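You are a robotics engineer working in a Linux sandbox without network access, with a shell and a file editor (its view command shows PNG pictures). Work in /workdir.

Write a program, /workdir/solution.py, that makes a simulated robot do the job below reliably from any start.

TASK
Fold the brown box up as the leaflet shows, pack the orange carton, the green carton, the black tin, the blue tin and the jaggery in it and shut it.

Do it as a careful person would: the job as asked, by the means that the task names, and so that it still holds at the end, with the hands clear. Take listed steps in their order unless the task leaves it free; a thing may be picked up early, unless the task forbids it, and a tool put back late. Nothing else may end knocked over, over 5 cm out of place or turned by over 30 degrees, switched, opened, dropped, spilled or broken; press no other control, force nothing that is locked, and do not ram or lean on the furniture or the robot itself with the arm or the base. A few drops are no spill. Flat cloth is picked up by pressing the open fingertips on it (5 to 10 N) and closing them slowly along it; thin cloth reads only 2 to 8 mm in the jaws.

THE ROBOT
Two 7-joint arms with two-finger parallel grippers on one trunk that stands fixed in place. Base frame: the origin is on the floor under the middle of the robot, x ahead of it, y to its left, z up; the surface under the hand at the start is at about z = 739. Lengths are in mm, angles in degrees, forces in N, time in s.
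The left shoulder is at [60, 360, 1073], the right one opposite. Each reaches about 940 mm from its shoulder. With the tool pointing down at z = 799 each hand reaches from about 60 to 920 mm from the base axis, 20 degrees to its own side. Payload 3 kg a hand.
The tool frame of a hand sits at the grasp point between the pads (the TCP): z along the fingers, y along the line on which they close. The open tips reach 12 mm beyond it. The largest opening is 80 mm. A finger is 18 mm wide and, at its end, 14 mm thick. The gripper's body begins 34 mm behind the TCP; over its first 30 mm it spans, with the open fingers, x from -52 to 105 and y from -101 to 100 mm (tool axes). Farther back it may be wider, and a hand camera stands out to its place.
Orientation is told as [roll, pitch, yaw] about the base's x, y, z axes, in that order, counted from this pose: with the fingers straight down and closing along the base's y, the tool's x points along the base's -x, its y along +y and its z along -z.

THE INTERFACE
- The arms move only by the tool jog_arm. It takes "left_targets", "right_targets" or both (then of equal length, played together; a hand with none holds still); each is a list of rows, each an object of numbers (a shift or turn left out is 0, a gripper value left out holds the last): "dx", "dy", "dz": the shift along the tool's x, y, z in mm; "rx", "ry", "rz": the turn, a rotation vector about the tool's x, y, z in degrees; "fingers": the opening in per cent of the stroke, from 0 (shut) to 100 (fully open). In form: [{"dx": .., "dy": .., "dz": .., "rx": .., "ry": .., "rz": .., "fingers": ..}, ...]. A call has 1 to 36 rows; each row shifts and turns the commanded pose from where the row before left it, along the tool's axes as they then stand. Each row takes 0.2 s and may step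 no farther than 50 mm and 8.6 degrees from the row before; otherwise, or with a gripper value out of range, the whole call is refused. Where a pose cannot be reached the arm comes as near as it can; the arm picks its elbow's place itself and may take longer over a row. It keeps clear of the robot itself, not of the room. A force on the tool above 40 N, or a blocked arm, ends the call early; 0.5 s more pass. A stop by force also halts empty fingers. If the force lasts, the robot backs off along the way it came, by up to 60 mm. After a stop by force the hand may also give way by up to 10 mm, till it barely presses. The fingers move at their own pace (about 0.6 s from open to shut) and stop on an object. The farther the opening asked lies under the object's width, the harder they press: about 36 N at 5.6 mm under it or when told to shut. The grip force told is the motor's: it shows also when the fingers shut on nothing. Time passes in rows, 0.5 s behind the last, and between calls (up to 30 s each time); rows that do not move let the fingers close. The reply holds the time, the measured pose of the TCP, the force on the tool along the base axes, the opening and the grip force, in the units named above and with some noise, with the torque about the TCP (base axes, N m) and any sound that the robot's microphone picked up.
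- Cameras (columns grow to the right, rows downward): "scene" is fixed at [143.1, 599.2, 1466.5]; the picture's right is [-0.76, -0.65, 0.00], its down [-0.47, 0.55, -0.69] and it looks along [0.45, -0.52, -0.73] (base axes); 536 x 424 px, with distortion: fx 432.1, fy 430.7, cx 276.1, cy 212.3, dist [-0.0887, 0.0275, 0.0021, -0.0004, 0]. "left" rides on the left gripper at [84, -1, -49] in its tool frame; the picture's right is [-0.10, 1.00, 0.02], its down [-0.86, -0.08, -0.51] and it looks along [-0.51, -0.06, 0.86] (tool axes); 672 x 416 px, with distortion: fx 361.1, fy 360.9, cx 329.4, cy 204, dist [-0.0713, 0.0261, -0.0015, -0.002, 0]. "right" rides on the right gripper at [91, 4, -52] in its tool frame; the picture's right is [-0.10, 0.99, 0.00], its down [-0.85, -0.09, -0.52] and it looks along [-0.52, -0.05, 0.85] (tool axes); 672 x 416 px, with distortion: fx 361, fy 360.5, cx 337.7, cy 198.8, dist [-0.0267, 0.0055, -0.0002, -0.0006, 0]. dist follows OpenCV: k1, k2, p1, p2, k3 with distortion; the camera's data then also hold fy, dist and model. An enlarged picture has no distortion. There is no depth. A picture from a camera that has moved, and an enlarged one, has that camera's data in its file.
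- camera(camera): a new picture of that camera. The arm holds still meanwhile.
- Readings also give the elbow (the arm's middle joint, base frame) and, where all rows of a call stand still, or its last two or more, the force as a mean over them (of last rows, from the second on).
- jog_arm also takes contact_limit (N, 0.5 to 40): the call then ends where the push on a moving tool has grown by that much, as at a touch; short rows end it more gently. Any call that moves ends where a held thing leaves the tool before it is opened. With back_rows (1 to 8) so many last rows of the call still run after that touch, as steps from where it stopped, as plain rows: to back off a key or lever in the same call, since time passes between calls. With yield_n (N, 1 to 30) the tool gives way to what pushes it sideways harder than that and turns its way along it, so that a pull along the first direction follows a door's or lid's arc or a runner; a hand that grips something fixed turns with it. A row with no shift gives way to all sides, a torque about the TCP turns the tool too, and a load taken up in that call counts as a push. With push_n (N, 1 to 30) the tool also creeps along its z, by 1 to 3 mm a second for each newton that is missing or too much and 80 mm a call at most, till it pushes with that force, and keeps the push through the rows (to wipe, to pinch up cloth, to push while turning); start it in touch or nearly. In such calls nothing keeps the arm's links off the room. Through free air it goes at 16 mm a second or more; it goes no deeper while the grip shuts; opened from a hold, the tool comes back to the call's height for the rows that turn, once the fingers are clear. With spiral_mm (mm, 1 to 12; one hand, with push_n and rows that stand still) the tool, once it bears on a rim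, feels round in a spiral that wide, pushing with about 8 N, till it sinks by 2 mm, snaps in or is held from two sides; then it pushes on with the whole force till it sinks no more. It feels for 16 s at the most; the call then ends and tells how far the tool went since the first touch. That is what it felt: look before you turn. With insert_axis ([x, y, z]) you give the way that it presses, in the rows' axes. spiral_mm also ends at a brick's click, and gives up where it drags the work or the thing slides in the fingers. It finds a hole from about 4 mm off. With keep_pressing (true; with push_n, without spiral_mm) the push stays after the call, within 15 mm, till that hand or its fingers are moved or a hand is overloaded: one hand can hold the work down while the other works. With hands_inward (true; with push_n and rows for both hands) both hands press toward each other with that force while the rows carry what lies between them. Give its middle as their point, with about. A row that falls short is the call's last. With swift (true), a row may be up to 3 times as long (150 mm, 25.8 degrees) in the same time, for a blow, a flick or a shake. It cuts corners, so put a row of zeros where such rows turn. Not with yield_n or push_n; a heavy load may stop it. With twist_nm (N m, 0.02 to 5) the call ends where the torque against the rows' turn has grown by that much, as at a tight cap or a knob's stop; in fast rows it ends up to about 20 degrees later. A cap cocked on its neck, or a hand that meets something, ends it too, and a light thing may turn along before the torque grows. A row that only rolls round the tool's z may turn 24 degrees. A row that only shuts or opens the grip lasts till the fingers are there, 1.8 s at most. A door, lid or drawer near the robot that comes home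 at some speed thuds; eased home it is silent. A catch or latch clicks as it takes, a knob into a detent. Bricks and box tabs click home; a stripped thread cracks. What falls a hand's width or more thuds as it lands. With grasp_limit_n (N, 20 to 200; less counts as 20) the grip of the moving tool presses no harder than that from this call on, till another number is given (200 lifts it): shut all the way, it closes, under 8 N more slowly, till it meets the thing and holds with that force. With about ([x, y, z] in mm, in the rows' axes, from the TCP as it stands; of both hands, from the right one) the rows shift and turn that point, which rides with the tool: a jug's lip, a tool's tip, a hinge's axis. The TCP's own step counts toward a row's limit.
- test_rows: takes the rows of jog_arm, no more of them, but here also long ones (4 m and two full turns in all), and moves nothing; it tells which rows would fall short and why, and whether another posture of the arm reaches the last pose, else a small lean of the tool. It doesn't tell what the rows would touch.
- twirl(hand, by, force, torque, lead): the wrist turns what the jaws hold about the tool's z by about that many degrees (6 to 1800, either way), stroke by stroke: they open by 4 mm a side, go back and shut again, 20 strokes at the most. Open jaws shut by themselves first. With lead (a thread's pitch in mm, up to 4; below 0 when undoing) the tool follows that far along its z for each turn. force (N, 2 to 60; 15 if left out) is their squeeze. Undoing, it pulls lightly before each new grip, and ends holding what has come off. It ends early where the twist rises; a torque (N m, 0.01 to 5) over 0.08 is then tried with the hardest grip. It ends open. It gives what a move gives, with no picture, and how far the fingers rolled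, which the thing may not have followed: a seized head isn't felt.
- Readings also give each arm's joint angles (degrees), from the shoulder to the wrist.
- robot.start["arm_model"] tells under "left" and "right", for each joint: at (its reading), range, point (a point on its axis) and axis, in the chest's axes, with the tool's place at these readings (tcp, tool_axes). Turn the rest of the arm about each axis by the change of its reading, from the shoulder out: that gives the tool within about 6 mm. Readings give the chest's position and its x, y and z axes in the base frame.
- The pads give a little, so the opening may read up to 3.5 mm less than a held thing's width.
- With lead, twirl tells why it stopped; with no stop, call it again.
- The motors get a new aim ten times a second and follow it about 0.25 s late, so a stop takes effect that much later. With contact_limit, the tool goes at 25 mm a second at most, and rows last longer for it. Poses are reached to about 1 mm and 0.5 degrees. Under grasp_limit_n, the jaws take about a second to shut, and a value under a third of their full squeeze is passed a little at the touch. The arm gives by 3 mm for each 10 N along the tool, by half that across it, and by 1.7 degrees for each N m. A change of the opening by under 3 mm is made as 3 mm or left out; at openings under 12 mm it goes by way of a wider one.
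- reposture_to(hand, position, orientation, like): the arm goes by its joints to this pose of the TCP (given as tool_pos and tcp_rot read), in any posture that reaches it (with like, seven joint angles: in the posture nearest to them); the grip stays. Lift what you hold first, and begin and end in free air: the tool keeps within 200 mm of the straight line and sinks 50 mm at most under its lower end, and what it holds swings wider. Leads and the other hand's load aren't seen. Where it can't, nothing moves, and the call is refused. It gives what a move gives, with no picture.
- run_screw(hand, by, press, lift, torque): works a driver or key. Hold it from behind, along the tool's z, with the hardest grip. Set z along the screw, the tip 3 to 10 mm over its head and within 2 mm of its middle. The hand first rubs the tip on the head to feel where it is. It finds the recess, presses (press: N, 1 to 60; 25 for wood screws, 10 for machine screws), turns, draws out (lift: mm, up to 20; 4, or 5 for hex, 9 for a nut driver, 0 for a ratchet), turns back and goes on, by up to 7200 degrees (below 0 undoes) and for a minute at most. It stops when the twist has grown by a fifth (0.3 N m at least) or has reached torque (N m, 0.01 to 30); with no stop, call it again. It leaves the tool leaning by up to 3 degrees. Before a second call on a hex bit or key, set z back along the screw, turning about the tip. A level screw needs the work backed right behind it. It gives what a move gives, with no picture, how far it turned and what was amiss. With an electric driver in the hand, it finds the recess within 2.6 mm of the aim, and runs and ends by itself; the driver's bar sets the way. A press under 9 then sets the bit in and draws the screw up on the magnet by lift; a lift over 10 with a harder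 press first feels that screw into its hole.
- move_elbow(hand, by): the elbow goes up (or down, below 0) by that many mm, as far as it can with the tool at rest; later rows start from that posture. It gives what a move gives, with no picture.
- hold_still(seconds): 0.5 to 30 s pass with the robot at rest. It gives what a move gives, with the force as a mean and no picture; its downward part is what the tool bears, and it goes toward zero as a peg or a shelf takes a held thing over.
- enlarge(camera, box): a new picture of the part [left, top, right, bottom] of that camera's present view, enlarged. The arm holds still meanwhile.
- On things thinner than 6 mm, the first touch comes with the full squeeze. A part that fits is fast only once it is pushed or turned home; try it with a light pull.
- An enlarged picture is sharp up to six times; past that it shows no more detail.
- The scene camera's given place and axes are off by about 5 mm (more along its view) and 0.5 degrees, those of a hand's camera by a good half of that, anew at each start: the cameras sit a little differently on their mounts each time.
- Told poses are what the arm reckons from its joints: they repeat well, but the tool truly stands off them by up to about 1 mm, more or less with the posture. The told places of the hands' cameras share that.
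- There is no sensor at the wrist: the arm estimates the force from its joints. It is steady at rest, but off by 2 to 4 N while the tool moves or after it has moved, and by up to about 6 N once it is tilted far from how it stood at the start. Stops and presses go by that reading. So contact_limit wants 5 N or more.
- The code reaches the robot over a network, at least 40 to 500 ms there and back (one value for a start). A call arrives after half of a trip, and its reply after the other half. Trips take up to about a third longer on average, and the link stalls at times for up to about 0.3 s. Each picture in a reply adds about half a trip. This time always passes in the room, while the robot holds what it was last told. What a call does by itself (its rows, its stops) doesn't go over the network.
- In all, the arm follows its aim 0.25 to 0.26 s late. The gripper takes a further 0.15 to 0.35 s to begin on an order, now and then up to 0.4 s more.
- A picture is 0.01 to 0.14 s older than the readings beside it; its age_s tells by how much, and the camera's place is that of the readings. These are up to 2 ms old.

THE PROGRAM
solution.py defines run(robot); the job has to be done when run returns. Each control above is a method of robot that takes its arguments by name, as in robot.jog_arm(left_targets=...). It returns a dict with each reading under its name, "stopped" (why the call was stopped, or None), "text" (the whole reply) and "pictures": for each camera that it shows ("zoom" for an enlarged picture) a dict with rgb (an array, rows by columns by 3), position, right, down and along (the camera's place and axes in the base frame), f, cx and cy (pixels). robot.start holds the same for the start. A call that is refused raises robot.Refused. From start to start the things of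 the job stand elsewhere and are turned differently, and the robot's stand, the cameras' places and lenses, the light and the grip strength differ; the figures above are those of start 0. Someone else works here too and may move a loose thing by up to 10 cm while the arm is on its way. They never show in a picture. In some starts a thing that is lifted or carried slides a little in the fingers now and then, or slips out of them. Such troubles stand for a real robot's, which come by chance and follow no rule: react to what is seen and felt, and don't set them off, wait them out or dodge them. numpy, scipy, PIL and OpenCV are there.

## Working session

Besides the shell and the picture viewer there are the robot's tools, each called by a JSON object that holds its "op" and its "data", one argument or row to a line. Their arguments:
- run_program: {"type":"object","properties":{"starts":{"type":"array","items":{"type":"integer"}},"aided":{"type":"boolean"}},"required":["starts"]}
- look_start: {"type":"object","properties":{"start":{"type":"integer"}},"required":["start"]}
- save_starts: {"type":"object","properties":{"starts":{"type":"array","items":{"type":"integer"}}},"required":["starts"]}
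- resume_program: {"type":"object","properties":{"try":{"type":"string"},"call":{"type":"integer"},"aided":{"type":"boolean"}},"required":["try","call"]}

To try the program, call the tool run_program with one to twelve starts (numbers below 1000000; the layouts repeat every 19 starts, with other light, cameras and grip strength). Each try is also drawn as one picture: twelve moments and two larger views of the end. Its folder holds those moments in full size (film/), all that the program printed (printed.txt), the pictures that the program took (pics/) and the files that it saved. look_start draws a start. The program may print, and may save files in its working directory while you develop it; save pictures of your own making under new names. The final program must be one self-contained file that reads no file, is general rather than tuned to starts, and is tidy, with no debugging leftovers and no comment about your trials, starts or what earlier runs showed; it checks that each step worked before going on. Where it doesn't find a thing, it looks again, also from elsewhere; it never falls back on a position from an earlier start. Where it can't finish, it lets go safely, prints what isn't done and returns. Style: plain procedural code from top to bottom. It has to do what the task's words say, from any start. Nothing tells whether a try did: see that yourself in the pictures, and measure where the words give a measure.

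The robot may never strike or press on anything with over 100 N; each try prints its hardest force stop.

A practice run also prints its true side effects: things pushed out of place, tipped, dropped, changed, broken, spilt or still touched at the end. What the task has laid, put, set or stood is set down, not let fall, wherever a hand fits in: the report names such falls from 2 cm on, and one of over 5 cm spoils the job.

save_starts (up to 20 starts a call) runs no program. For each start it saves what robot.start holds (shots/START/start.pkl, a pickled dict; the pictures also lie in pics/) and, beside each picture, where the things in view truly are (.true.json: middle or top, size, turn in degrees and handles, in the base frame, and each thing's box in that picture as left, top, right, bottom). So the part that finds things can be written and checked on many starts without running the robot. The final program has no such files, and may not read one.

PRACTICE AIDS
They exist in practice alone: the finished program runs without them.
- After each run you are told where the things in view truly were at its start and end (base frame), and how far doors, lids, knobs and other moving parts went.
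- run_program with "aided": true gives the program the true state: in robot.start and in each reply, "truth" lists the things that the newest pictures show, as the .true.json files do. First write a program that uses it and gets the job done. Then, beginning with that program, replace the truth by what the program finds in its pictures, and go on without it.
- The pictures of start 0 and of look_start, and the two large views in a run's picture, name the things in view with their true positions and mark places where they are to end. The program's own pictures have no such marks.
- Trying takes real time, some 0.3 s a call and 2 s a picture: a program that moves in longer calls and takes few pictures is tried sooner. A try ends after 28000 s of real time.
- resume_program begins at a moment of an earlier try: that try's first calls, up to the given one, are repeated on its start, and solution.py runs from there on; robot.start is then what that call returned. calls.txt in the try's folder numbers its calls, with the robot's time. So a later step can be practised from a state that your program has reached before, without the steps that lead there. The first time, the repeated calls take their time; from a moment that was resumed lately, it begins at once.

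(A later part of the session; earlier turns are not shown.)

View /tmp/m.png

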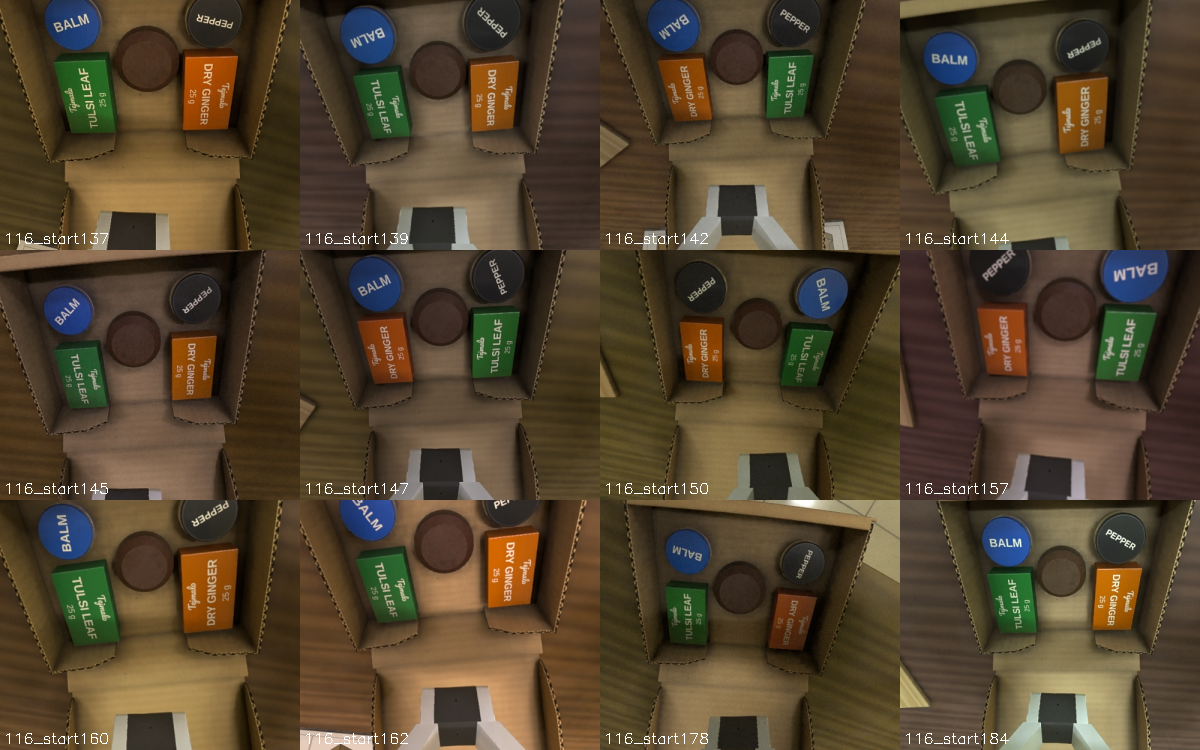

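View /tmp/e.png

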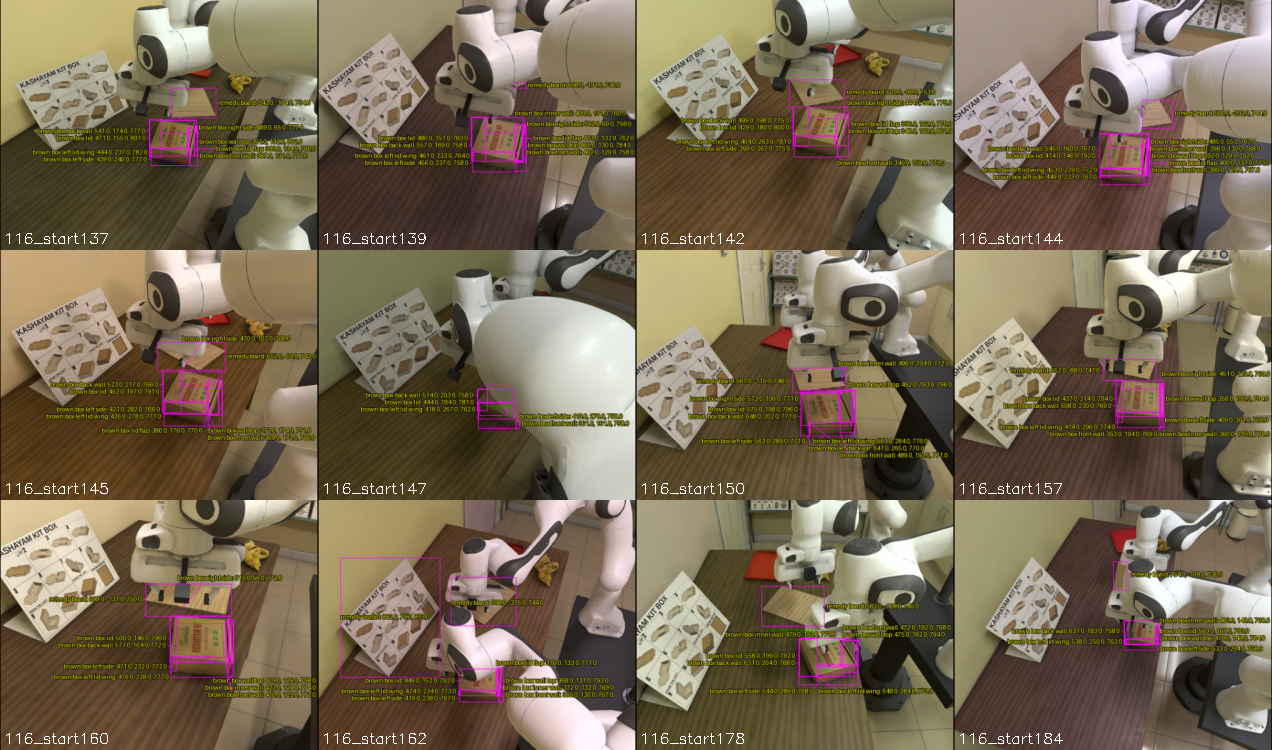

